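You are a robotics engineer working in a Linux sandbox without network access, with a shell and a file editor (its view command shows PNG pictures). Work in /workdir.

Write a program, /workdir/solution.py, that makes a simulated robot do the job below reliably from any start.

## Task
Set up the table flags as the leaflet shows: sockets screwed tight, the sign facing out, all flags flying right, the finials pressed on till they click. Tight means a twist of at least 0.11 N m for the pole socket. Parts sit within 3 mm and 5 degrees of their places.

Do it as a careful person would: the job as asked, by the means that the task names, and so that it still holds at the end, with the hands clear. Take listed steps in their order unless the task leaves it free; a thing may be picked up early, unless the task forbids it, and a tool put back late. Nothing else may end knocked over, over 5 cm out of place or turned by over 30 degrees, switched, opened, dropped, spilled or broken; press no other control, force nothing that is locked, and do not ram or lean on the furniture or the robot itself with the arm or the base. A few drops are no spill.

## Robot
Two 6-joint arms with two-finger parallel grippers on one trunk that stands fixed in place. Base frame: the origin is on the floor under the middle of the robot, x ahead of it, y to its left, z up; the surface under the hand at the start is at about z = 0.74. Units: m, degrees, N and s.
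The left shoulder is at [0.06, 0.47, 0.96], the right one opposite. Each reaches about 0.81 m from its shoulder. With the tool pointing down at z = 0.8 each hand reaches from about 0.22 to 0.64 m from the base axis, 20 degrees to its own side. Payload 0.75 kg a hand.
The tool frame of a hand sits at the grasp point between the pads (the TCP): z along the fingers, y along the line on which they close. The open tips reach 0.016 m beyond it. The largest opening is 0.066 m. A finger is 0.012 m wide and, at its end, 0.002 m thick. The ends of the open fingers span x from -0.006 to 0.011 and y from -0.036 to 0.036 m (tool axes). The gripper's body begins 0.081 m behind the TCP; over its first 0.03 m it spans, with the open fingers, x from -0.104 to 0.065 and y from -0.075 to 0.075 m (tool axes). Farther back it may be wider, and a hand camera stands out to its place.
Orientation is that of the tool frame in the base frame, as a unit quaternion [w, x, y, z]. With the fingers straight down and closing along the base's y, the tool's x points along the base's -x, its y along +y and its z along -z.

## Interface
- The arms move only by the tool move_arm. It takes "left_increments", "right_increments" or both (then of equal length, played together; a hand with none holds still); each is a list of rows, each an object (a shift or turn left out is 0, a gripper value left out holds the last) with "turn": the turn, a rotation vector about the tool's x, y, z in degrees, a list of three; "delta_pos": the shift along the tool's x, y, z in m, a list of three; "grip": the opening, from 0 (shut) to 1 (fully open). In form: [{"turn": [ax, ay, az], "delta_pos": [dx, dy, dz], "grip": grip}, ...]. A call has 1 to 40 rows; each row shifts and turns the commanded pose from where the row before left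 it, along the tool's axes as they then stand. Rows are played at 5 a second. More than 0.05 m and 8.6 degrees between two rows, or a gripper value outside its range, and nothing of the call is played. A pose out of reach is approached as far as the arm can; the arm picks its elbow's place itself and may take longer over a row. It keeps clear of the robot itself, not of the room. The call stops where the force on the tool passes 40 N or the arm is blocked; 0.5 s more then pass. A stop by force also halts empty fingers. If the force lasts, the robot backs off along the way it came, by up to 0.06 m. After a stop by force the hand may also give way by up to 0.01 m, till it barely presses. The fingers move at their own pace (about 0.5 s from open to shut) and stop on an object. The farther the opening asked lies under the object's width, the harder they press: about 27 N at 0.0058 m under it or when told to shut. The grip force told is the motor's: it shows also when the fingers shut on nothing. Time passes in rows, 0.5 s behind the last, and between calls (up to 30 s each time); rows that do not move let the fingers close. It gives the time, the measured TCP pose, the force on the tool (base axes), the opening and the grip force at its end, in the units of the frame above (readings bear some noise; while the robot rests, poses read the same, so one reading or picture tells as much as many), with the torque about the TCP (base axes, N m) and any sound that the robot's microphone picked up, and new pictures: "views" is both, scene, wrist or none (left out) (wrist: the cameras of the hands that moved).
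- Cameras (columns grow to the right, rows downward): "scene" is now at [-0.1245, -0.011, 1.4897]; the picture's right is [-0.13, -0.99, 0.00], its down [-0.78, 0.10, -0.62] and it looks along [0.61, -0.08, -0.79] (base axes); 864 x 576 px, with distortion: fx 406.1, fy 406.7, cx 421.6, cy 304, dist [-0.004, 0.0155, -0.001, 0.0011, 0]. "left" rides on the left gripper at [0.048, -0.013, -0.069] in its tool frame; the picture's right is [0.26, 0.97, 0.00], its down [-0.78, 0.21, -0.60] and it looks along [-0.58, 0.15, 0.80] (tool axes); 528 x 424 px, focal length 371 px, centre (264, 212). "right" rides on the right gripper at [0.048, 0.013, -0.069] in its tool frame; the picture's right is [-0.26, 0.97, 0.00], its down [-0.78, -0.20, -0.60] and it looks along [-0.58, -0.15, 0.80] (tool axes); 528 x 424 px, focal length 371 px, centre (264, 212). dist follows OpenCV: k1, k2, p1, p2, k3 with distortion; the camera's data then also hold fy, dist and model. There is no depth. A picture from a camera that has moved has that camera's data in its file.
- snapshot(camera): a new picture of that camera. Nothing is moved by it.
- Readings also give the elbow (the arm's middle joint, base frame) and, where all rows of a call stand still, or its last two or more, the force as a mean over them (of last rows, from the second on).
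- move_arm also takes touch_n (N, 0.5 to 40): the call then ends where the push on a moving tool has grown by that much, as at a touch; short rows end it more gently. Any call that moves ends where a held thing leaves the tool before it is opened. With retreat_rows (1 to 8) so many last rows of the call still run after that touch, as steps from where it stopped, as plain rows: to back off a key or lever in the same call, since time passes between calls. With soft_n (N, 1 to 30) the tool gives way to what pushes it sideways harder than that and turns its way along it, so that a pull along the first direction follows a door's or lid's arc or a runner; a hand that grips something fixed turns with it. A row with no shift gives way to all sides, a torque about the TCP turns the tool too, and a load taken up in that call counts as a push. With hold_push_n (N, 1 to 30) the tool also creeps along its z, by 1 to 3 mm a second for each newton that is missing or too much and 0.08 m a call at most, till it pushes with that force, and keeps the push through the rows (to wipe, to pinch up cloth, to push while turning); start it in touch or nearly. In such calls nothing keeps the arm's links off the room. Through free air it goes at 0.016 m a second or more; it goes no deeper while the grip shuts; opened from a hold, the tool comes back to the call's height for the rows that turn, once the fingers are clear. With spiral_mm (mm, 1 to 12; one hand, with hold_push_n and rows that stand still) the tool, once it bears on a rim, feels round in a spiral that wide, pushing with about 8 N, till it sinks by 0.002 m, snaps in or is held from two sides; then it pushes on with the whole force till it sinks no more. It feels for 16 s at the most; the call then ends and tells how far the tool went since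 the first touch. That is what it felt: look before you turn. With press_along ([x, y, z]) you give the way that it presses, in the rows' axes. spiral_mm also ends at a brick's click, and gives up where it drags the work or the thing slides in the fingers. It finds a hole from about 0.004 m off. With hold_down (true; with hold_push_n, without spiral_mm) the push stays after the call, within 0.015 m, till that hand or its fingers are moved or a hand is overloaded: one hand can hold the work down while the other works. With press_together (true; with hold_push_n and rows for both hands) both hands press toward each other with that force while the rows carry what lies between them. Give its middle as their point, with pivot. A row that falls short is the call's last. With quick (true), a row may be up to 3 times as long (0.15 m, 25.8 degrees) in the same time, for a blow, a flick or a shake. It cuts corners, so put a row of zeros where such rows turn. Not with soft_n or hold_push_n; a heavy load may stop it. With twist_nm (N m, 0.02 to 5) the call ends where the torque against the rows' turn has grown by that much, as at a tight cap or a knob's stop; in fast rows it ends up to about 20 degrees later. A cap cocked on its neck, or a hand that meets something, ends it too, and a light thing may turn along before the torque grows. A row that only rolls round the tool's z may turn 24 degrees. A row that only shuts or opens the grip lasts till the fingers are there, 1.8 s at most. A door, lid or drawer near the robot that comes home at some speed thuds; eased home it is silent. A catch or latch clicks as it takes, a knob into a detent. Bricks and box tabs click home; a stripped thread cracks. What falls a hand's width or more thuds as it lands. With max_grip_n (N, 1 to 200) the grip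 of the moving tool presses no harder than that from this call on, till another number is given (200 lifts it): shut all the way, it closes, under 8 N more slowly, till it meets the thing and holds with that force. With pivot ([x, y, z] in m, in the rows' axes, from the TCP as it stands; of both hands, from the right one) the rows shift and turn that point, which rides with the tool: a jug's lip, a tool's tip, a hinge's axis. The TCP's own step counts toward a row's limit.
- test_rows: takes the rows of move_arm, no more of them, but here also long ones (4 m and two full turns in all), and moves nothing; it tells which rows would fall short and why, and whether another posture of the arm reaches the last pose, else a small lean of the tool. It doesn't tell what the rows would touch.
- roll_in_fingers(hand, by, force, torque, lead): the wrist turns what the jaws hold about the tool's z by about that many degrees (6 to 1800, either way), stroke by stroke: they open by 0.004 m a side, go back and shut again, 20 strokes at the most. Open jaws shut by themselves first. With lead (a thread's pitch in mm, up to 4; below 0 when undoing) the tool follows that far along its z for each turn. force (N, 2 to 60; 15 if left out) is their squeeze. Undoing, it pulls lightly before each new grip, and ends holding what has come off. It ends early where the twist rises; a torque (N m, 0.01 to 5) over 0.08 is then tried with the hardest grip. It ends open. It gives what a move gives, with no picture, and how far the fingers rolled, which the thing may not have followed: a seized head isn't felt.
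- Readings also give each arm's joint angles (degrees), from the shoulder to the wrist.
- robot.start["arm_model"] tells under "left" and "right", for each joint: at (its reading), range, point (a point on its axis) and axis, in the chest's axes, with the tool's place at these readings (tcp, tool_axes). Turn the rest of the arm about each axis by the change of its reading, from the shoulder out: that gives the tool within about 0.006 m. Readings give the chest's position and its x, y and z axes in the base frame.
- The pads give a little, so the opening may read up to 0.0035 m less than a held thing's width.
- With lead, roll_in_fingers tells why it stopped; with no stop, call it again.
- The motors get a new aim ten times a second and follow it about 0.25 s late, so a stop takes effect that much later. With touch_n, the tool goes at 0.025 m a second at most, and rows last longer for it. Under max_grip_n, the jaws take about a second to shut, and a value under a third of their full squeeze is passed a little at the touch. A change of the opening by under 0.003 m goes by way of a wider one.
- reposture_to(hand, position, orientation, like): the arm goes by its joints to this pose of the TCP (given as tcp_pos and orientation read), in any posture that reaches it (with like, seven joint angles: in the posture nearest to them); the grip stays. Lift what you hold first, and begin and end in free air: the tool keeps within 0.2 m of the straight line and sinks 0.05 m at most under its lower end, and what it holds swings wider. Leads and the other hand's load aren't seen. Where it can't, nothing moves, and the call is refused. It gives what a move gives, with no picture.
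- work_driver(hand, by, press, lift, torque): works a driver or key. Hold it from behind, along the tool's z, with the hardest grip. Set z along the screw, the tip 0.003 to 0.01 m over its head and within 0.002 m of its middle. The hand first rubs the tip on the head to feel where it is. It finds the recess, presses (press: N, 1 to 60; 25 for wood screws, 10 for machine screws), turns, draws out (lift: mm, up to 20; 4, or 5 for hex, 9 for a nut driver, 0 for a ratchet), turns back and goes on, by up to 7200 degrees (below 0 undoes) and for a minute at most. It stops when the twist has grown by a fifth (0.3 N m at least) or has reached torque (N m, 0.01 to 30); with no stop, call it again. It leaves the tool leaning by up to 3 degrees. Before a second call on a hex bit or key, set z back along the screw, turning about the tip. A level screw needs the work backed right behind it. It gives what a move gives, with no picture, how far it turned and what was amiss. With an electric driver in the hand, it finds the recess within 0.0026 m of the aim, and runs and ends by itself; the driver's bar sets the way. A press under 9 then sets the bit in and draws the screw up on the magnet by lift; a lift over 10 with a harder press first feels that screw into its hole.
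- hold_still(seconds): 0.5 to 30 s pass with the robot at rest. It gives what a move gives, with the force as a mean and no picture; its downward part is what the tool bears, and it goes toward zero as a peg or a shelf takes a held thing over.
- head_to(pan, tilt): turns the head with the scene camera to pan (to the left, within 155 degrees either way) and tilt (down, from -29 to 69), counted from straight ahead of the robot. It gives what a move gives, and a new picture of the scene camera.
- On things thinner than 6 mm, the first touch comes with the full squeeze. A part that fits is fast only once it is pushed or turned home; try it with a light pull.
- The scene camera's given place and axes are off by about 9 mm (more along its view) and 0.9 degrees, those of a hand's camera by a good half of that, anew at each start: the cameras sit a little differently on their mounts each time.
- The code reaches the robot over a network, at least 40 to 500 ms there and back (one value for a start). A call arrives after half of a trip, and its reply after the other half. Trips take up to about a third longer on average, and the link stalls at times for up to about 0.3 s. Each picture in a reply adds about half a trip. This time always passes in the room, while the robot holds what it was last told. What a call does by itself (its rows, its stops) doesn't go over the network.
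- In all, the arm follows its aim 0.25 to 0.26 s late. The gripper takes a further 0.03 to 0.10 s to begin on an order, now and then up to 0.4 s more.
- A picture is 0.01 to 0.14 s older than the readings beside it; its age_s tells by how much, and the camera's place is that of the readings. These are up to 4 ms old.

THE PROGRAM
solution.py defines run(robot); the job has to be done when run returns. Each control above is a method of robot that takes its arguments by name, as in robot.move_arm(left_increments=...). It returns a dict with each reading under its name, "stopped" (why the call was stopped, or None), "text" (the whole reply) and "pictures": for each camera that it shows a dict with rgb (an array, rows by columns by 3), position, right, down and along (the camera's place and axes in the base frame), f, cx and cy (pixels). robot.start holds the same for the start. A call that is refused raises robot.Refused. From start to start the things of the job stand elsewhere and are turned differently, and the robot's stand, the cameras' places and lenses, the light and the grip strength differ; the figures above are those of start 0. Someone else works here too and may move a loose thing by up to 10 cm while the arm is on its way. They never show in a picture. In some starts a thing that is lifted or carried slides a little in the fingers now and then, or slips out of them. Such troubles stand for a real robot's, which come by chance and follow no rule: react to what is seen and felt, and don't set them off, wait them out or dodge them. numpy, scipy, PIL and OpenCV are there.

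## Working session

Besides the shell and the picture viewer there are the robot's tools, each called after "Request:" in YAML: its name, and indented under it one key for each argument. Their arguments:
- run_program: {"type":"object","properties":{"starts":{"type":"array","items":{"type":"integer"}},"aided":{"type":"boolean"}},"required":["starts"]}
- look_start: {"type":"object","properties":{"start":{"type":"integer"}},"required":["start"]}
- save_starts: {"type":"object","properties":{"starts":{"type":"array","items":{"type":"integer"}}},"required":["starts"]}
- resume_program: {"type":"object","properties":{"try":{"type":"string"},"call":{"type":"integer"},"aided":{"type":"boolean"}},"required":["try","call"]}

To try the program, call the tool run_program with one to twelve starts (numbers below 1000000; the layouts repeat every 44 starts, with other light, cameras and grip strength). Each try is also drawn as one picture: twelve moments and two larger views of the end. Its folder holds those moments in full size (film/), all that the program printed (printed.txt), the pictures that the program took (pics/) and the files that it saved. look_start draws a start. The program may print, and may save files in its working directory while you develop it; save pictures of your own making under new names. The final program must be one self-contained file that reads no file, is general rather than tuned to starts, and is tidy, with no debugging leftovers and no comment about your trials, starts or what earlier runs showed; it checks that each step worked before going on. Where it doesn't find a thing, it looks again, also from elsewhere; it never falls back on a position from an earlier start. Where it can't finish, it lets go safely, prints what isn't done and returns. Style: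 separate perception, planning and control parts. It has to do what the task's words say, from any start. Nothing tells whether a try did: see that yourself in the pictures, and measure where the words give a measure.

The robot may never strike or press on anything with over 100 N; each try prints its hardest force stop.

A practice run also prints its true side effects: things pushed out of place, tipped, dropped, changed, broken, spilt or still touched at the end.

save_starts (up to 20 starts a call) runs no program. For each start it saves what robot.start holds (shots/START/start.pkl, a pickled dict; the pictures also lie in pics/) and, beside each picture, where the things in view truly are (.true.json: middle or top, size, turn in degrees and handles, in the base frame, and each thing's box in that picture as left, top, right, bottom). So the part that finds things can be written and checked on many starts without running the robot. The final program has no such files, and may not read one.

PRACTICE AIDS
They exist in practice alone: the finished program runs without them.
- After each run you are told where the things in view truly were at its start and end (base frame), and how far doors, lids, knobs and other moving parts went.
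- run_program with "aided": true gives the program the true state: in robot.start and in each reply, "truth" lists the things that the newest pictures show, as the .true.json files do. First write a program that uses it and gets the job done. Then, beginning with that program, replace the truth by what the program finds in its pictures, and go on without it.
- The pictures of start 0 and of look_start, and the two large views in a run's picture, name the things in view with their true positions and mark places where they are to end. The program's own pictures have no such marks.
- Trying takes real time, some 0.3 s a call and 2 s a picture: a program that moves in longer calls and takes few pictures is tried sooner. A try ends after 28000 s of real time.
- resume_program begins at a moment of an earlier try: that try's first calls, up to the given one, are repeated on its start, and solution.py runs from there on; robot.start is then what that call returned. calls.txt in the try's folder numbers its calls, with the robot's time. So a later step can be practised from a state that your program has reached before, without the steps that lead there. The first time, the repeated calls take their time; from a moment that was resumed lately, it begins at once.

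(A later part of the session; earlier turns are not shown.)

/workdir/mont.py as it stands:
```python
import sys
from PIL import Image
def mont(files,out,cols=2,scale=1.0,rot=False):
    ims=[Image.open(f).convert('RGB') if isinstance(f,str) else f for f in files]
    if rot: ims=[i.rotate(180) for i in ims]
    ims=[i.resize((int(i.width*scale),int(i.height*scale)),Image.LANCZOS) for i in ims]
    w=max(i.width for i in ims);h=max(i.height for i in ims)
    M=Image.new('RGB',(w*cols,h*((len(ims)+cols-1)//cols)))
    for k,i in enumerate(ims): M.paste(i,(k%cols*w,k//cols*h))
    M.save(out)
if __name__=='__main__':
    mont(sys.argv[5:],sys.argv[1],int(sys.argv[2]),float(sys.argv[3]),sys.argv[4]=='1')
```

```bash
cd /workdir; awk '/STEP putting the sign/{p=1} p' runs/031_start54/dev.txt | grep -v "sink" | cut -c1-190 | head -110
```

```text
STEP putting the sign in 467 864.1
stock po1 po1 po1 fl2 fl2 fl2 si2 fi1 fi3 fi1 plinth []
plan sign 0.8 right False
r look 67 c474 sup 1.00/42 inn [-0.4  0.1 -0.1] 0.2
    find sign 0.99/189 moved [ 1.7  0.2 -0.4] c [-85.3 -80.8 765.6] tilt 0.6 T [-85 -80 766] -90 0
r look 68 c476 sup 1.00/12 inn [0.1 0.1 0.2] 0.0
    find sign 0.95/232 moved [-0.4  0.3  0.2] c [-85.7 -80.5 765.8] tilt 0.5 T [-85 -80 766] -90 0
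    opening 3.1 33.1
r look 69 c480 sup 1.00/26 inn [-0.2 -0.1 -0.2] 0.1 held 0.96/127 pad [ -0.  -20.5  22.8] c [-86.4 -81.8 799.2] tilt 0.4 T [-85 -81 799] -90 0
plan sign 0.0 right False
r look 70 c483 sup 0.86/204 inn [-0.4 -2.3 -0. ] 0.4 held 0.90/128 pad [  0.1 -20.4  22.7] c [ 33.5   0.3 807.3] tilt 1.5 T [ 32   2 807] -90 0
r look 71 c487 sup 0.89/205 inn [-0.1 -0.6  0.1] 0.1 held 0.87/127 pad [  0.3 -20.7  22.6] c [ 33.7   0.8 807.6] tilt 2.8 T [ 33   2 807] -90 0
    aim step [-0.  -0.4 -0.2] [-0.4 -0.9 -0.2] miss [ 3.4  1.  12.4] [ 1.5  1.8 -0.1] sd [0.3 1.  1.7]
l look 72 c488 sup 0.86/425 inn [-0.3  1.8  0.7] 0.4
    find sign 0.93/154 moved [ 1.4 -2.2 -1. ] c [ 35.1  -1.3 806.5] tilt 0.8 T [ 33   2 807] -90 0
    aim step [-0.1  1.6  0.3] [1.8 0.3 0.3] miss [ 3.4 -0.2 12.2] [-0.3  1.5 -0.3] sd [0.3 0.3 0.3]
r look 73 c492 sup 0.84/191 inn [-0.   0.4  0.4] 0.2 held 0.89/129 pad [  0.6 -20.7  22.4] c [ 29.2   4.2 802. ] tilt 6.2 T [ 29   5 801] -90 4
    aim step [ 1.3 -0.8 -0. ] [-0.4 -1.5  0. ] miss [-1.   5.1  6.8] [4.7 1.7 0. ] sd [0.3 0.8 1.3]
l look 74 c493 sup 0.88/390 inn [-0.5 -0.5  0.4] 0.2
    find sign 0.91/156 moved [ 2.1 -1.6 -1.6] c [ 31.5   2.2 800.2] tilt 4.5 T [ 29   5 801] -90 4
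    aim step [0.  1.  0.4] [0.7 0.1 0.2] miss [-1.1  4.1  6.4] [ 4.   1.5 -0.1] sd [0.2 0.2 0.3]
r look 75 c495 sup 0.88/193 inn [0.1 0.5 0.2] 0.2 held 0.87/130 pad [  1.1 -20.8  22.1] c [ 29.2   3.6 800.9] tilt 5.0 T [ 29   5 800] -89 5
    aim step [ 1.7 -0.9 -0.2] [-0.  -2.1  0. ] miss [-1.2  4.5  5.8] [3.8 2.1 0.1] sd [0.3 0.9 1.5]
l look 76 c496 sup 0.87/385 inn [-0.  -0.2  0.1] 0.1
    find sign 0.89/155 moved [ 2.6 -1.6 -1.2] c [ 31.8   1.8 799.5] tilt 4.0 T [ 29   5 800] -89 5
    aim step [ 0.1  1.  -0.3] [0.2 0.3 0.2] miss [-1.3  3.6  6. ] [ 3.6  1.8 -0. ] sd [0.2 0.2 0.3]
r look 77 c499 sup 0.83/199 inn [ 0.1 -0.3 -0. ] 0.2 held 0.89/130 pad [  2.  -20.5  21.6] c [ 29.3   3.3 801.9] tilt 5.4 T [ 31   5 801] -89 6
    aim step [ 2.  -0.3 -0.2] [ 0.7 -3.8 -0.2] miss [-1.5  4.3  7. ] [3.2 4.1 0. ] sd [0.3 1.  1.5]
l look 78 c500 sup 0.86/391 inn [-0.  -0.2  0.6] 0.0
    find sign 0.76/155 moved [ 2.9 -1.7  0.1] c [ 32.6   1.5 802. ] tilt 5.3 T [ 31   5 801] -89 6
    aim step [ 0.3  1.1 -1.9] [-0.1  0.4  0.2] miss [-1.8  3.2  8.9] [ 3.4  3.7 -0.1] sd [0.2 0.2 0.3]
r look 79 c502 sup 0.81/210 inn [ 0.1  0.3 -0.2] 0.2 held 0.88/130 pad [  2.5 -20.   21.2] c [ 28.8   3.6 800.7] tilt 4.0 T [ 31   6 800] -89 9
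    aim step [ 1.8 -0.3  0.8] [ 0.6 -2.2 -0.1] miss [-1.9  4.5  6.4] [3.1 2.5 0.1] sd [0.3 0.9 1.4]
l look 80 c503 sup 0.89/372 inn [-0.2 -0.1  0.2] 0.0
    find sign 0.56/155 moved [ 3.2 -0.8  0.1] c [ 32.1   2.6 801.5] tilt 4.7 T [ 31   6 800] -89 9
    aim step [ 0.4  0.3 -2. ] [-0.7  0.4 -0. ] miss [-2.3  4.1  8.5] [3.8 2.2 0.2] sd [0.3 0.3 0.3]
r look 81 c505 sup 0.83/208 inn [ 0.1  0.1 -0.1] 0.1 held 0.88/128 pad [  1.6 -20.7  22. ] c [ 32.2   4.2 799.3] tilt 4.3 T [ 33   6 799] -89 10
    aim step [-2.1 -1.2  2.1] [-0.2  2.7 -0.2] miss [2.4 5.2 5.5] [ 3.9 -2.4  0.2] sd [0.4 1.  1.6]
l look 82 c506 sup 0.89/388 inn [-0.2 -0.2  0.2] 0.1
    find sign 0.57/151 moved [ 2.7 -2.  -0.1] c [ 34.4   2.  800.4] tilt 4.6 T [ 33   5 799] -89 10
    aim step [ 0.4  1.3 -1.6] [0.3 0.4 0.3] miss [2.  3.9 7.2] [ 3.6 -2.8 -0. ] sd [0.3 0.2 0.4]
r look 83 c513 sup 0.87/196 inn [ 0.1 -0.2  0.2] 0.1 held 0.83/86 pad [  1.6 -20.4  22.1] c [ 32.2   3.5 793.1] tilt 4.3 T [ 34   5 793] -89 8
    aim step [-0.6 -0.7  1.5] [-0.  -0.2 -0.3] miss [ 1.7  4.4 -0.2] [4.2 0.1 0.2] sd [0.6 0.7 1.3]
l look 84 c514 sup 0.88/349 inn [-0.6 -0.2  0.4] 0.1
    find sign 0.85/90 moved [ 3.3 -1.2 -2.9] c [ 35.1   1.9 791.8] tilt 4.4 T [ 33   5 793] -89 8
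    aim step [-0.1  0.6  1. ] [ 0.1 -0.2  0.2] miss [ 1.8  3.8 -1.2] [4.1 0.3 0. ] sd [0.5 0.2 0.3]
    probe -0.4 [  1.8 -56.   -5.5] (array([58.,  3.]), -89.0)
r look 85 c523 sup 0.88/171 inn [ 0.1 -0.   0.2] 0.1 held 0.83/86 pad [  1.6 -20.3  22. ] c [ 33.8  -1.3 788.3] tilt 0.3 T [ 35   0 788] -89 7
    aim step [-0.4 -0.6  0.6] [-0.  -0.1 -0.2] miss [ 3.7 -1.3 -6.4] [ 0.1 -0.   0. ] sd [0.8 1.1 1.6]
l look 86 c524 sup 0.88/356 inn [-0.1 -0.   0.3] 0.1
    find sign 0.95/75 moved [ 3.7 -1.4 -1.7] c [ 37.3  -2.8 786.8] tilt 0.6 T [ 35   1 788] -89 7
    aim step [ 0.   0.9 -0.3] [0.3 0.1 0.2] miss [ 3.7 -2.2 -6.1] [-0.2 -0.1 -0.1] sd [0.7 0.2 0.4]
r look 87 c533 sup 0.88/169 inn [ 0.2 -0.  -0. ] 0.1 held 0.81/86 pad [  1.6 -20.2  22.1] c [ 33.9  -2.  788.1] tilt 0.3 T [ 35   0 788] -89 7
    aim step [-0.1 -0.5  0.5] [-0.  -0.  -0.2] miss [ 3.9 -2.  -6.7] [ 0.1 -0.2 -0.2] sd [0.8 1.2 1.6]
l look 88 c534 sup 0.88/357 inn [ 0.1 -0.1 -0. ] 0.0
    find sign 0.97/75 moved [ 3.6 -1.4 -1.4] c [ 37.2  -3.6 786.9] tilt 1.0 T [ 35   0 788] -89 7
    aim step [ 0.   0.9 -0.6] [0.4 0.2 0.2] miss [ 3.9 -3.  -6.1] [-0.3 -0.4 -0.4] sd [0.7 0.2 0.4]
r look 89 c536 sup 0.88/188 inn [-0.4 -0.2 -1.5] 0.1 held 0.89/129 pad [  2.2 -20.2  21.7] c [ 33.2  -2.1 801.7] tilt 1.8 T [ 35   0 801] -90 7
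    aim step [ 1.  -1.1 -0.9] [ 0. -2. -0.] miss [ 3.  -2.4  6.5] [-0.6  1.8 -0.5] sd [0.4 0.9 1.6]
l look 90 c537 sup 0.86/424 inn [ 0.1 -0.   0.1] 0.0
    find sign 0.63/152 moved [ 3.3 -0.9  1.5] c [ 36.7  -3.1 802.9] tilt 1.6 T [ 35   0 802] -90 7
    aim step [ 0.5  0.5 -3.5] [-0.2  0.8  0. ] miss [ 2.3 -2.9 10. ] [-0.4  1.  -0.5] sd [0.3 0.2 0.3]
r look 91 c542 sup 0.84/216 inn [ 0.1  0.2 -0.1] 0.1 held 0.87/118 pad [  1.2 -20.6  22.6] c [ 32.    3.9 800.4] tilt 6.1 T [ 33   5 800] -89 9
    aim step [-2.1 -1.3  2.1] [-1.5  2.6 -0.2] miss [2.3 5.1 6.9] [ 5.4 -2.8  0.1] sd [0.4 1.1 1.6]
l look 92 c543 sup 0.87/389 inn [ 0.1 -0.   0.1] 0.0
    find sign 0.61/152 moved [ 2.7 -2.  -0.6] c [ 34.2   1.7 801.2] tilt 5.3 T [ 33   5 800] -89 9
    aim step [ 0.2  1.4 -1. ] [1.4 0.3 0.4] miss [2.1 3.8 7.8] [ 4.  -3.2 -0.3] sd [0.3 0.2 0.3]
r look 93 c545 sup 0.85/202 inn [-0.2  0.1 -0.1] 0.1 held 0.89/130 pad [  1.9 -20.2  22.1] c [ 29.3   3.5 799.7] tilt 5.4 T [ 31   5 800] -89 7
    aim step [ 1.4 -0.7  1.5] [ 0.3 -3.3 -0.2] miss [-1.6  4.6  5.6] [4.  3.3 0.1] sd [0.3 1.  1.5]
l look 94 c546 sup 0.87/377 inn [0.  0.  0.2] 0.0
    find sign 0.54/157 moved [ 2.6 -0.8  0.3] c [ 32.    2.3 800.8] tilt 5.8 T [ 31   6 800] -89 7
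    aim step [ 0.3  0.5 -1.9] [-0.6  0.3  0. ] miss [-1.9  4.   7.5] [4.6 3.  0.2] sd [0.2 0.3 0.3]
r look 95 c548 sup 0.81/207 inn [ 0.1 -0.  -0.2] 0.1 held 0.87/131 pad [  2.8 -20.2  21.5] c [ 28.9   2.9 800.7] tilt 4.4 T [ 32   5 800] -89 9
    aim step [ 1.8 -0.2  1.2] [ 1.1 -3.  -0. ] miss [-2.   3.7  6.6] [2.8 3.3 0. ] sd [0.4 0.9 1.5]
l look 96 c549 sup 0.87/372 inn [ 0. -0.  0.] 0.0
    find sign 0.54/155 moved [ 3.  -1.4  1. ] c [ 32.1   1.4 802.5] tilt 4.8 T [ 32   5 800] -89 9
    aim step [ 0.5  0.8 -2.8] [-0.3  0.7  0.1] miss [-2.6  2.9  9.4] [ 3.1  2.7 -0.1] sd [0.3 0.2 0.3]
r look 97 c552 sup 0.82/209 inn [-0.2 -0.2 -0.3] 0.0 held 0.89/132 pad [  4.1 -19.9  20.6] c [ 29.    2.8 799.5] tilt 5.5 T [ 34   5 798] -89 12
    aim step [ 2.4 -0.3  1.5] [ 0.9 -4.6 -0.1] miss [-2.1  3.6  5.2] [ 2.6  4.6 -0.1] sd [0.4 0.9 1.5]
l look 98 c553 sup 0.87/356 inn [ 0.1 -0.   0.1] 0.1
    find sign 0.49/155 moved [ 2.1 -1.3  2.3] c [ 31.4   1.3 802.4] tilt 5.9 T [ 34   5 798] -89 12
    aim step [ 0.7  0.6 -3.8] [-0.9  1.  -0. ] miss [-3.   2.9  9.1] [3.5 3.7 0. ] sd [0.3 0.3 0.3]
r look 99 c558 sup 0.75/206 inn [ 0.4  0.  -0.6] 0.2 held 0.93/131 pad [  5.7 -19.3  19.5] c [ 29.    3.2 799.5] tilt 6.1 T [ 35   6 796] -89 15
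    aim step [2.9 0.5 1.8] [ 0.7 -4.8 -0.4] miss [-2.2  4.2  5.2] [3.3 4.9 0.2] sd [0.4 0.8 1.5]
l look 100 c559 sup 0.88/360 inn [0.1 0.  0.1] 0.0
    find sign 0.51/138 moved [ 1.7 -1.2  2.5] c [ 30.9   1.7 802.6] tilt 6.3 T [ 35   7 796] -89 15
    aim step [ 0.9  0.6 -3.9] [-0.7  1.1 -0.1] miss [-3.3  3.4  9. ] [4.1 3.8 0.3] sd [0.3 0.4 0.4]
   [call 562 t=974.1] right hand out of reach, approached as far as the arm can: row 1 (row 1: the arm would meet the other arm; short by 0.008 m and 2.0 degrees)
SETBACK the right arm was stopped: out of reach
STEP putting the sign in 569 984.5
plan sign 0.0 right False
r look 101 c572 sup 0.72/192 inn [-0.1 -0.   0.1] 0.1 held 0.94/131 pad [  5.1 -18.9  19.9] c [ 28.8   1.2 808.5] tilt 1.8 T [ 34   4 807] -88 20
r look 102 c576 sup 0.71/190 inn [-0.9 -0.5 -0.1] 0.1 held 0.95/131 pad [  5.3 -18.6  19.8] c [ 29.1   1.8 808.7] tilt 2.2 T [ 35   5 807] -88 20
    aim step [-0.1 -0.6 -0.3] [ 0.4 -0.3  0.2] miss [-0.7  1.4 13.8] [-1.9 -0.7 -1.1] sd [0.5 0.7 1.4]
l look 103 c577 sup 0.82/432 inn [-0.4 -0.   0.1] 0.3
    find sign 0.48/129 moved [2.6 0.7 4.5] c [ 31.8   2.2 813.3] tilt 0.8 T [ 35   5 807] -88 20
    aim step [ 1.7 -1.1 -6.2] [-2.1  1.4 -0.8] miss [-2.9  1.7 20. ] [ 0.2 -2.1 -0.3] sd [0.3 0.4 0.4]
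r look 104 c583 sup 0.74/195 inn [-0.   0.3 -0.4] 0.1 held 0.95/130 pad [  4.9 -18.6  20.2] c [ 31.8   1.6 800.9] tilt 5.1 T [ 38   6 798] -89 18
    aim step [-0.8 -0.2  3.2] [-1.7  0.1 -1.3] miss [0.9 2.9 8.1] [ 5.4 -0.3  0.9] sd [0.5 1.5 1.3]
l look 105 c584 sup 0.82/411 inn [-0.9 -0.4 -0.1] 0.1
    find sign 0.50/130 moved [2.3 1.8 2.5] c [ 33.2   3.3 805.5] tilt 5.0 T [ 38   6 798] -89 18
    aim step [ 0.9 -3.4 -4. ] [0.4 1.2 0.2] miss [-0.2  6.3 12.1] [ 5.  -1.5  0.7] sd [0.3 0.6 0.4]
r look 106 c589 sup 0.84/187 inn [ 0.1 -0.  -0.4] 0.1 held 0.93/86 pad [  4.9 -18.6  20.2] c [ 32.3  -1.1 796.1] tilt 4.3 T [ 38   3 793] -89 17
    aim step [-0.4  1.   1.7] [-0.2 -0.4 -0.1] miss [0.7 2.5 5.2] [ 4.1 -0.   0. ] sd [0.5 1.  0.9]
l look 107 c590 sup 0.84/364 inn [-0.2  0.2  0.4] 0.1
    find sign 0.44/132 moved [1.1 0.6 1.5] c [ 31.8   1.9 801.7] tilt 3.8 T [ 38   3 793] -89 17
    aim step [ 0.4 -1.  -2.1] [0.2 0.5 0.1] miss [0.1 3.5 7.2] [ 3.9 -0.5 -0.1] sd [0.5 0.6 0.5]
r look 108 c597 sup 0.86/190 inn [-0.2 -0.1  0.4] 0.1 held 0.92/84 pad [  4.9 -18.6  20.2] c [ 32.9   1.  793.6] tilt 3.9 T [ 39   5 790] -89 17
    aim step [-0.4  1.5  3.4] [-0.4 -1.1 -1. ] miss [1.3 4.  1.9] [4.6 0.4 1.1] sd [0.8 1.4 1.2]
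l look 109 c598 sup 0.82/361 inn [-0.2 -0.   0.2] 0.0
```

```bash
cd /workdir; python3 mont.py v/a.png 2 0.75 0 runs/031_start54/dbg/070_sign.jpg runs/031_start54/dbg/079_sign.jpg runs/031_start54/dbg/072_.jpg runs/031_start54/dbg/080_.jpg; cat ev.py rec.py
```

```text
from rec import *
import sys
def kind_of(r):
    g=r['groups']
    if len(g)!=1: return None
    sig=tuple(len(s[0]) for s in g[0])
    for k,v in SHAPES.items():
        if sig==tuple(len(s.points) for s in v): return k
def evaluate(run,kinds):
    for r in records(run):
        k=kind_of(r)
        if k in kinds:
            s=sight_of(run,r); s.groups=[SHAPES[k]]
            f=fit_pose([s],r['guess'],r['cov'])
            tip=[0,0,HEIGHT[k] if k=='mast' else 0]
            d=carry(r['to_camera']@f.pose,tip)-carry(r['to_camera']@r['pose'],tip); ray=unit(carry(r['to_camera']@f.pose,tip))
            yield r,k,s,f,d@ray,np.linalg.norm(d-ray*(d@ray))
if __name__=='__main__':
    for run in sys.argv[2:]:
        n=0;sup={}
        for r,k,s,f,depth,lat in evaluate(run,sys.argv[1].split(',')):
            n+=1; sup.setdefault(k,[]).append((r['support'],f.support))
            if lat>0.0012 or f.support<r['support']-0.15: print(run,r['call'],r['n']+0,k,'sup %.2f->%.2f'%(r['support'],f.support),'depth %.1f lat %.1f'%(depth*1e3,lat*1e3))
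        print(run,n,{k:np.mean(v,0).round(2) for k,v in sup.items()})
from off import *
import glob
from PIL import Image
def records(run):
    f=open(f'/workdir/runs/{run}/fits.pkl','rb')
    while True:
        try: yield pickle.load(f)
        except EOFError: return
def sight_of(run,r):
    calls=[int(l.split()[0]) for l in open(f'/workdir/runs/{run}/times.txt') if l.split()[4]!='0']
    pics=sorted(glob.glob(f'/workdir/runs/{run}/pics/*.png'),key=lambda p:int(p.split('/')[-1].split('_')[0]))
    g=[pics[calls.index(r['call'])-len(calls)]]
    v=View(dict(rgb=np.array(Image.open(g[0]).convert('RGB')),f=r['focal'][0],fy=r['focal'][1],cx=r['centre'][0]+.5,cy=r['centre'][1]+.5,right=[1,0,0],down=[0,1,0],along=[0,0,1],position=[0,0,0]))
    v.covers=[Solid(*c) for c in r['covers']]; v.pose=inverse(r['to_camera'])
    return Sight(v,[[Solid(*s) for s in g] for g in r['groups']],r['to_camera'])
def truth(r,name):
    t=[t for t in r['truth'] if t['name']==name]
    return t and ((np.array(t[0]['centre'])-r['B'])*1000,t[0]['tilt'],t[0]['yaw'])
```

View /workdir/v/a.png

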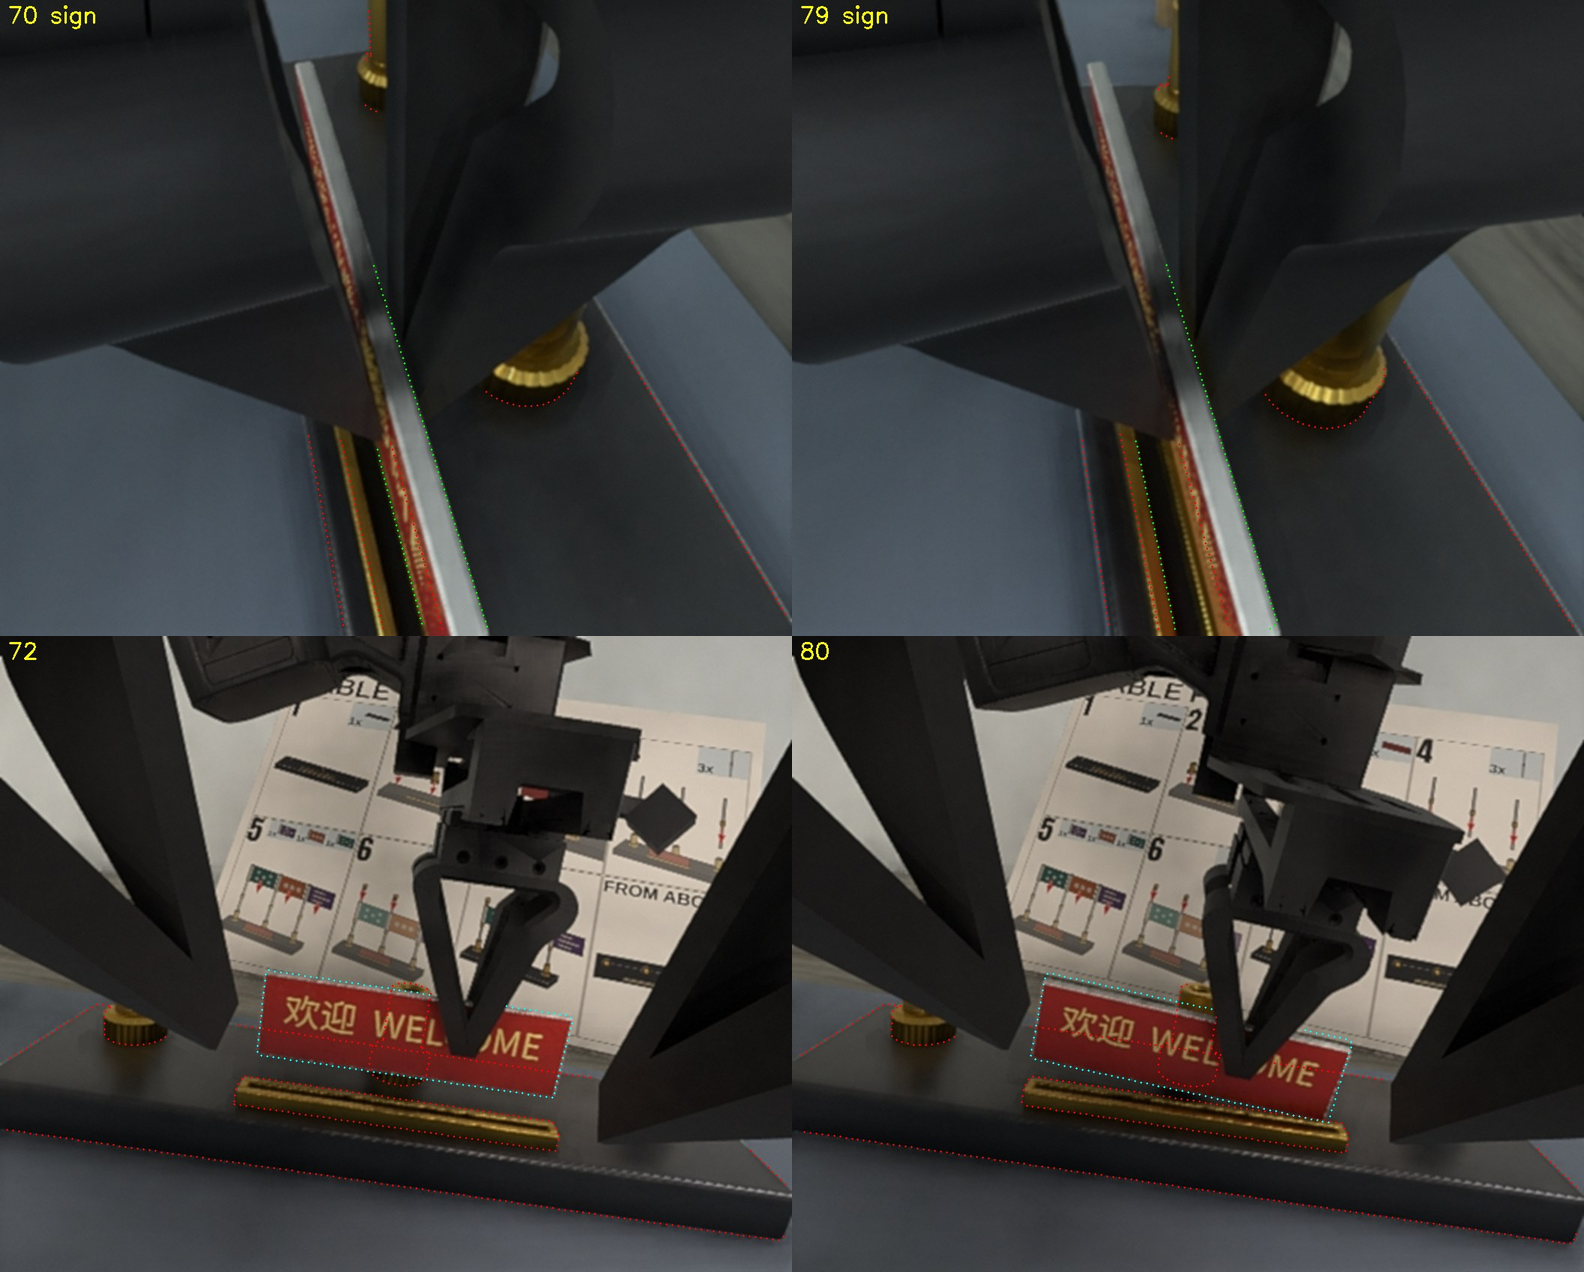

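```bash
cd /workdir; grep -l -E "slipped|left the tool|thud" runs/*/dev.txt runs/*/printed.txt 2>/dev/null | head -40; grep -h -E "slipped|left the tool|thud" runs/*/dev.txt | cut -c1-200 | head -40; echo; for d in runs/*; do n=$(grep -c "opening" $d/dev.txt 2>/dev/null); echo -n "$n "; done; echo; cat runs/*/dev.txt | grep -c "^    opening"
```

```text
runs/014_start7/dev.txt
runs/017_start6/dev.txt
runs/028_start29/dev.txt
runs/028_start29/printed.txt
   [call 137 t=238.6] stopped in row 4 (left hand): the held thing left the tool; the commanded pose is now the measured one
   [call 468 t=670.1] heard: thud
SETBACK the socket slipped out of the left hand

      0 0 0 0 0 0 0 0 0 3 0 0 4 4 4 4 0 0  4 2 2 1 5 3 3 3 2 3 3 3 18 19 16 20 17 12 18 20 0 0 0 0 0 1 6 17 17 4 18 14 16 15 21 5 19 
327
```

```bash
cd /workdir; head -50 runs/031_start47/dev.txt | grep -v sink | cut -c1-190
```

```text
STEP finding the board 0 0.0
SETBACK the right arm cannot follow a straight way
STEP finding the board 12 16.6
stock po0 po0 po0 fl2 fl0 fl2 si1 so2 so2 so2 fi1 fi3 fi1 plinth []
left mount 0.78 [-0.4  3.2  3.8]
l look 2 c23 sup 0.65/484 inn [ 0.8 26.2 -3.1] 2.4
l look 3 c26 sup 0.69/515 inn [-0.5  0.1  2. ] 0.2
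l look 4 c29 sup 0.78/528 inn [ 0.6 -0.   1.3] 0.6
right mount 0.79 [ 2.2 -1.9 -1.6]
r look 5 c38 sup 0.94/661 inn [-10.8   5.   -0.4] 4.4
r look 6 c41 sup 0.82/609 inn [-0.5  0.9 -0.2] 0.5
r look 7 c44 sup 0.94/527 inn [ 0.4  0.2 -0. ] 0.1
STEP putting the right socket on 46 71.7
stock po0 po0 po0 fl2 fl4 fl1 si0 so0 so2 so2 fi2 fi3 fi2 plinth []
l look 9 c50 sup 0.47/144 inn [-2.2  1.3  0.1] 0.2
    identify socket 0.01/114 c [ 10.6 195.  763.1] tilt 91.1 T [ -5 273 770] 138 0
l look 10 c54 sup 0.00/0 inn [0.1 0.1 0.1] 0.0
    identify socket 0.94/113 c [ -5.3 349.7 771.1] tilt 0.1 T [ -2 327 770] -56 0
plan socket 2.1 left False
l look 11 c58 sup 0.39/86 inn [-0.1  0.1 -0.2] 0.0
    find socket 0.80/124 moved [ 0.3  3.6 -0.6] c [ -5.1 353.4 769.4] tilt 0.5 T [ -2 327 770] -56 0
l look 12 c60 sup 0.43/79 inn [ 0.1 -0.3  0.4] 0.1
    find socket 0.79/161 moved [ 0.5 -0.6 -0.3] c [ -4.5 352.8 769. ] tilt 0.5 T [ -2 327 770] -56 0
    opening 17.8 32.9
l look 13 c65 sup 0.95/49 inn [-3.8 -1.   0.1] 1.0 held 0.66/152 pad [ 0.4 -0.4 28.6] c [ -7.7 350.  805.9] tilt 2.1 T [ -3 326 805] -56 0
plan socket 0.0 left False
l look 14 c70 sup 0.73/74 inn [ 3.  -0.8  0.5] 0.3 held 0.79/155 pad [ 0.  -0.  30.9] c [  73.2 -125.8  809.1] tilt 2.0 T [  74 -151  809] 13 2
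l look 15 c73 sup 0.74/75 inn [-0.3  0.3  0.3] 0.2 held 0.80/155 pad [-0.   0.  30.9] c [  73.8 -125.7  809. ] tilt 2.2 T [  75 -151  809] 13 2
    aim step [-0.5  0.  -0. ] [ 0.2 -0.   0. ] miss [-0.7 -1.4  7.1] [-1.3  1.9 69.2] sd [1.5 1.6 0.9]
r look 16 c74 sup 0.73/143 inn [ 0.7  2.  -1.8] 0.8
    find socket 0.36/89 moved [ 8.5 -3.9  0.1] c [  82.8 -129.9  809.3] tilt 3.0 T [  75 -151  808] 13 2
    aim step [-9.6 -2.7  4.3] [-0.4 -1.2 -0.3] miss [9.  1.3 2.7] [-0.2  2.8 69.2] sd [0.5 1.  0.5]
l look 17 c81 sup 0.69/71 inn [-0.3 -0.  -0.1] 0.1 held 0.80/154 pad [-0.1  0.  30.9] c [  63.4 -129.7  809.3] tilt 1.4 T [  64 -155  809] 12 1
    aim step [ 2.4  1.5 -0.8] [ 0.1  0.8 -0.2] miss [-3.2 -3.8  3.6] [-0.8 -0.2 68.8] sd [0.9 1.  0.6]
r look 18 c82 sup 0.72/144 inn [-0.5  0.1  0.5] 0.2
    find socket 0.47/84 moved [ 2.6 -1.6 -2.4] c [  73.  -130.1  803.1] tilt 1.5 T [  64 -155  809] 13 1
    aim step [-2.3  1.9  1.6] [-0.1  0.4 -0. ] miss [-0.8 -5.6  1.9] [-1.  -0.6 68.8] sd [0.4 0.8 0.4]
l look 19 c84 sup 0.65/80 inn [-0.1  0.1 -0.1] 0.0 held 0.80/153 pad [-0.   0.  30.9] c [  64.2 -123.9  808.7] tilt 0.7 T [  65 -149  808] 13 1
    aim step [ 1.4  0.5 -1.2] [ 0.2  0.3 -0.2] miss [-1.9 -0.4  2.5] [-0.6 -0.2 69.1] sd [0.7 0.8 0.5]
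r look 20 c85 sup 0.75/150 inn [-0.1  0.   0.2] 0.1
    find socket 0.47/84 moved [ 0.5 -0.6 -1.2] c [  72.7 -126.1  803.2] tilt 0.2 T [  65 -149  809] 13 1
    aim step [-0.6  0.9  0.6] [-0.2 -0.3  0. ] miss [-1.3 -1.3  1.9] [-0.2 -0.  69.1] sd [0.4 0.7 0.4]
l look 21 c87 sup 0.64/80 inn [-0.6 -0.  -0. ] 0.1 held 0.81/153 pad [-0.   0.  30.9] c [  65.2 -122.5  809.4] tilt 0.5 T [  66 -148  809] 13 1
    aim step [ 2.2 -0.4 -2. ] [ 0.3  0.2 -0.1] miss [-2.7  0.9  4.2] [-0.4 -0.3 69.4] sd [0.9 1.  0.6]
r look 22 c88 sup 0.75/151 inn [-0.1  0.2  0.1] 0.1
    find socket 0.49/85 moved [ 2.4 -1.4 -2. ] c [  73.7 -125.6  804.2] tilt 0.2 T [  66 -148  809] 13 1
    aim step [-2.3  1.7  1.4] [-0.2 -0.2 -0. ] miss [-0.4 -0.8  2.7] [-0.1 -0.3 69.4] sd [0.4 0.8 0.4]
```

```bash
cd /workdir; grep -n -B12 -A14 "slipped" runs/028_start29/dev.txt | grep -v sink | cut -c1-190; grep -n -B6 -A4 "left the tool" runs/014_start7/dev.txt | cut -c1-160; grep -n -B4 -A3 thud runs/017_start6/dev.txt | cut -c1-160
```

```text
86-stroke [ 16.  -11.1] total 1146.6 0.15 True 26.8 [-0.  -0.1  0.1] -0.16 
87-r look 32 c190 sup 0.78/240 inn [-0.1  0.6 -0.1] 0.2
88-STEP putting the middle socket on 190 402.5
89-stock po1 po1 po1 fl2 fl3 fl2 si0 so3 so2 fiL2 fi1 fi2 plinth []
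90-l look 34 c194 sup 0.00/0 inn [0.  0.1 0.6] 0.1
91-    identify socket 0.94/108 c [ -6.9 302.  770.6] tilt 0.1 T [ -5 302 770] -139 0
92-plan socket 1.0 left False
93-l look 35 c196 sup 0.00/0 inn [-0.5 -0.3 -0. ] 0.1
94-    find socket 0.92/113 moved [-0.5 -1.8 -0.6] c [ -7.4 300.2 769.4] tilt 0.1 T [ -5 302 770] -139 0
95-l look 36 c198 sup 0.00/0 inn [-0.1 -0.3  0.1] 0.0
96-    find socket 0.91/152 moved [ 0.2 -1.  -0. ] c [ -7.3 299.1 769.4] tilt 0.3 T [ -5 302 770] -139 0
97-    opening 18.0 32.9
98:SETBACK the socket slipped out of the left hand
99-STEP putting the middle socket on 206 437.4
100-stock po1 po1 po1 fl3 fl3 fl2 si0 so3 so2 fiL2 fi1 fi2 plinth []
101-l look 38 c209 sup 0.00/0 inn [ 0.  -0.1  0.8] 0.1
102-    identify socket 0.95/112 c [ -6.6 299.9 770.5] tilt 0.2 T [ -5 300 770] -133 0
103-plan socket 1.0 left False
104-l look 39 c211 sup 0.00/0 inn [-0.5 -0.1  0.1] 0.2
105-    find socket 0.92/129 moved [-0.1 -2.  -0.6] c [ -6.7 297.9 769.4] tilt 0.1 T [ -5 300 770] -133 0
106-l look 40 c213 sup 0.00/0 inn [-0.  -0.5  0.8] 0.1
107-    find socket 0.90/151 moved [-0.2 -0.7 -0.3] c [ -6.9 297.2 769.1] tilt 0.2 T [ -5 300 770] -133 0
108-    opening 18.0 32.6
109-l look 41 c217 sup 0.00/0 inn [-0.3 -0.3 -0.4] 0.2 held 0.79/148 pad [-0.5 -0.2 28.5] c [ -7.9 296.9 802.5] tilt 0.3 T [ -6 299 803] -133 1
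110-l look 42 c220 sup 0.98/158 inn [-1.2  1.6  0.9] 0.4 held 0.89/149 pad [-0.2 -0.1 28.6] c [ 73.    2.5 814.5] tilt 0.3 T [ 73   2 814] 157 1
111-l look 43 c222 sup 0.95/164 inn [-0.9  0.3  0.6] 0.1 held 0.87/150 pad [-0.1  0.  28.5] c [ 74.    2.3 814.7] tilt 0.7 T [ 74   2 814] 157 1
112-    aim step [-1.   0.2 -0.3] [0.2 0.2 0. ] miss [ 0.1  2.3 12.8] [  0.1  -0.6 -70. ] sd [1.  1.3 0.8]
29-       0.26 12.7 -0.2
30-       0.22 -17.3 -0.2
31-       0.18 -47.4 -0.2
32-stroke 7 200 [ -8.4 -11.1   2.2] -0.03 [-17.6  20.6   3.7] 24.5 0.0099 (array([ 85., 121., 792.]), -37.0, 0)
33-       0.32 13.2 -0.2
34-       0.19 -18.1 -0.2
35:   [call 137 t=238.6] stopped in row 4 (left hand): the held thing left the tool; the commanded pose is now the measured one
36-       -0.15 -27.4 0.0
37-stroke 8 200 [ -5.2 -11.   -1. ] 0.0 [ 5.8 -5.9  3.7] 19.4 0.0002 (array([ 87., 119., 792.]), -37.0, 0)
38-CHECKPOINT turned call 137
39-l look 1 open sup 0.54 n 367 innov [ 0.2 -0.3 -0.1] [ 0.1  0.  -0.1] sd [0.4 0.5 0.7] tcp [ 79.5 133.9 848.7]
38-    down 24 miss [ -4.9   1.7 -19.9] foot [ 80.6 125.9 813.6] [ 0.5 -1.2 13. ]
39-    down 32 miss [ -7.4   1.3 -27.7] foot [ 83.6 126.1 813.4] [-5.6  7.5 15.4]
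40-    down 40 miss [-11.7  -0.6 -34.3] foot [ 88.8 127.5 812.1] [-4.   6.5 16.3]
41-l look 16 c467 sup 0.98/12 inn [-0.  -0.   0.2] 0.0 held 0.71/156 pad [ 1.2  1.4 51.4] c [ 85.9 128.  902.8] tilt 1.8 T [ 90 131 902] -123 8
42:   [call 468 t=670.1] heard: thud
43-l look 17 c470 sup 0.66/102 inn [-0.   0.9  1.3] 0.2
44-    locate pole 0.19/243 moved [0. 0. 0.] c [ 85.9 128.  902.8] tilt 1.8 T [157 180 761] -28 101
45-CHECKPOINT pole125 call 470
```

```bash
cd /workdir; python3 mont.py v/a.png 2 0.75 0 runs/031_start47/dbg/002_.jpg runs/031_start47/dbg/003_.jpg runs/031_start47/dbg/004_.jpg runs/031_start47/dbg/005_.jpg; grep -h -E "^[lr] look [2-7] " runs/03*/dev.txt runs/028*/dev.txt | awk '{print $1,$3,$6}' | paste - - - - - - 
```

```text
l 2 0.65/484	l 3 0.69/515	l 4 0.78/528	r 5 0.94/661	r 6 0.82/609	r 7 0.94/527
l 2 0.94/617	l 3 0.83/569	l 4 0.92/586	r 5 0.91/591	r 6 0.82/558	r 7 0.94/542
l 2 0.92/494	l 3 0.91/441	l 4 0.92/524	r 5 0.95/559	r 6 0.83/727	r 7 0.96/511
l 2 0.91/584	l 3 0.86/537	l 4 0.92/545	r 5 0.87/548	r 6 0.82/494	r 7 0.92/547
l 2 0.91/523	l 3 0.74/646	l 4 0.90/510	r 5 0.92/599	r 6 0.76/717	r 7 0.88/538
l 2 0.94/592	l 3 0.81/487	l 4 0.95/573	r 5 0.96/541	r 6 0.80/689	r 7 0.95/536
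l 2 0.95/550	l 3 0.91/463	l 4 0.95/555	r 5 0.95/562	r 6 0.86/659	r 7 0.96/581
l 2 0.86/641	l 3 0.79/625	l 4 0.86/556	r 5 0.95/623	r 6 0.84/573	r 7 0.93/571
l 2 0.96/583	l 3 0.82/461	l 4 0.93/572	r 5 0.94/521	r 6 0.82/732	r 7 0.94/526
l 2 0.92/605	l 3 0.85/491	l 4 0.94/546	r 5 0.93/581	r 6 0.80/719	r 7 0.94/555
l 2 0.93/560	l 3 0.89/538	l 4 0.97/550	r 5 0.97/608	r 6 0.85/496	r 7 0.95/572
l 2 0.94/607	l 3 0.92/496	l 4 0.94/575	r 5 0.94/590	r 6 0.84/654	r 7 0.95/472
l 2 0.91/583	l 3 0.83/471	l 4 0.89/599	r 5 0.93/619	r 6 0.83/659	r 7 0.95/560
l 2 0.91/641	l 3 0.93/506	l 4 0.93/581	r 5 0.94/617	r 6 0.83/627	r 7 0.94/575
l 2 0.93/540	l 3 0.90/494	l 4 0.91/603	r 5 0.90/573	r 6 0.78/722	r 7 0.95/547
l 2 0.92/589	l 3 0.86/535	l 4 0.93/548	r 5 0.89/609	r 6 0.82/677	r 7 0.94/547
l 2 0.87/573	l 3 0.91/434	l 4 0.89/496	r 5 0.94/624	r 6 0.83/681	r 7 0.94/515
l 2 0.95/516	l 3 0.90/538	l 4 0.91/563	r 5 0.96/655	r 6 0.85/511	r 7 0.96/538
l 2 0.91/652	l 3 0.85/486	l 4 0.93/568	r 5 0.94/597	r 6 0.85/561	r 7 0.93/527
l 2 0.94/559	l 3 0.86/496	l 4 0.95/506	r 5 0.91/576	r 6 0.79/720	r 7 0.95/529
```

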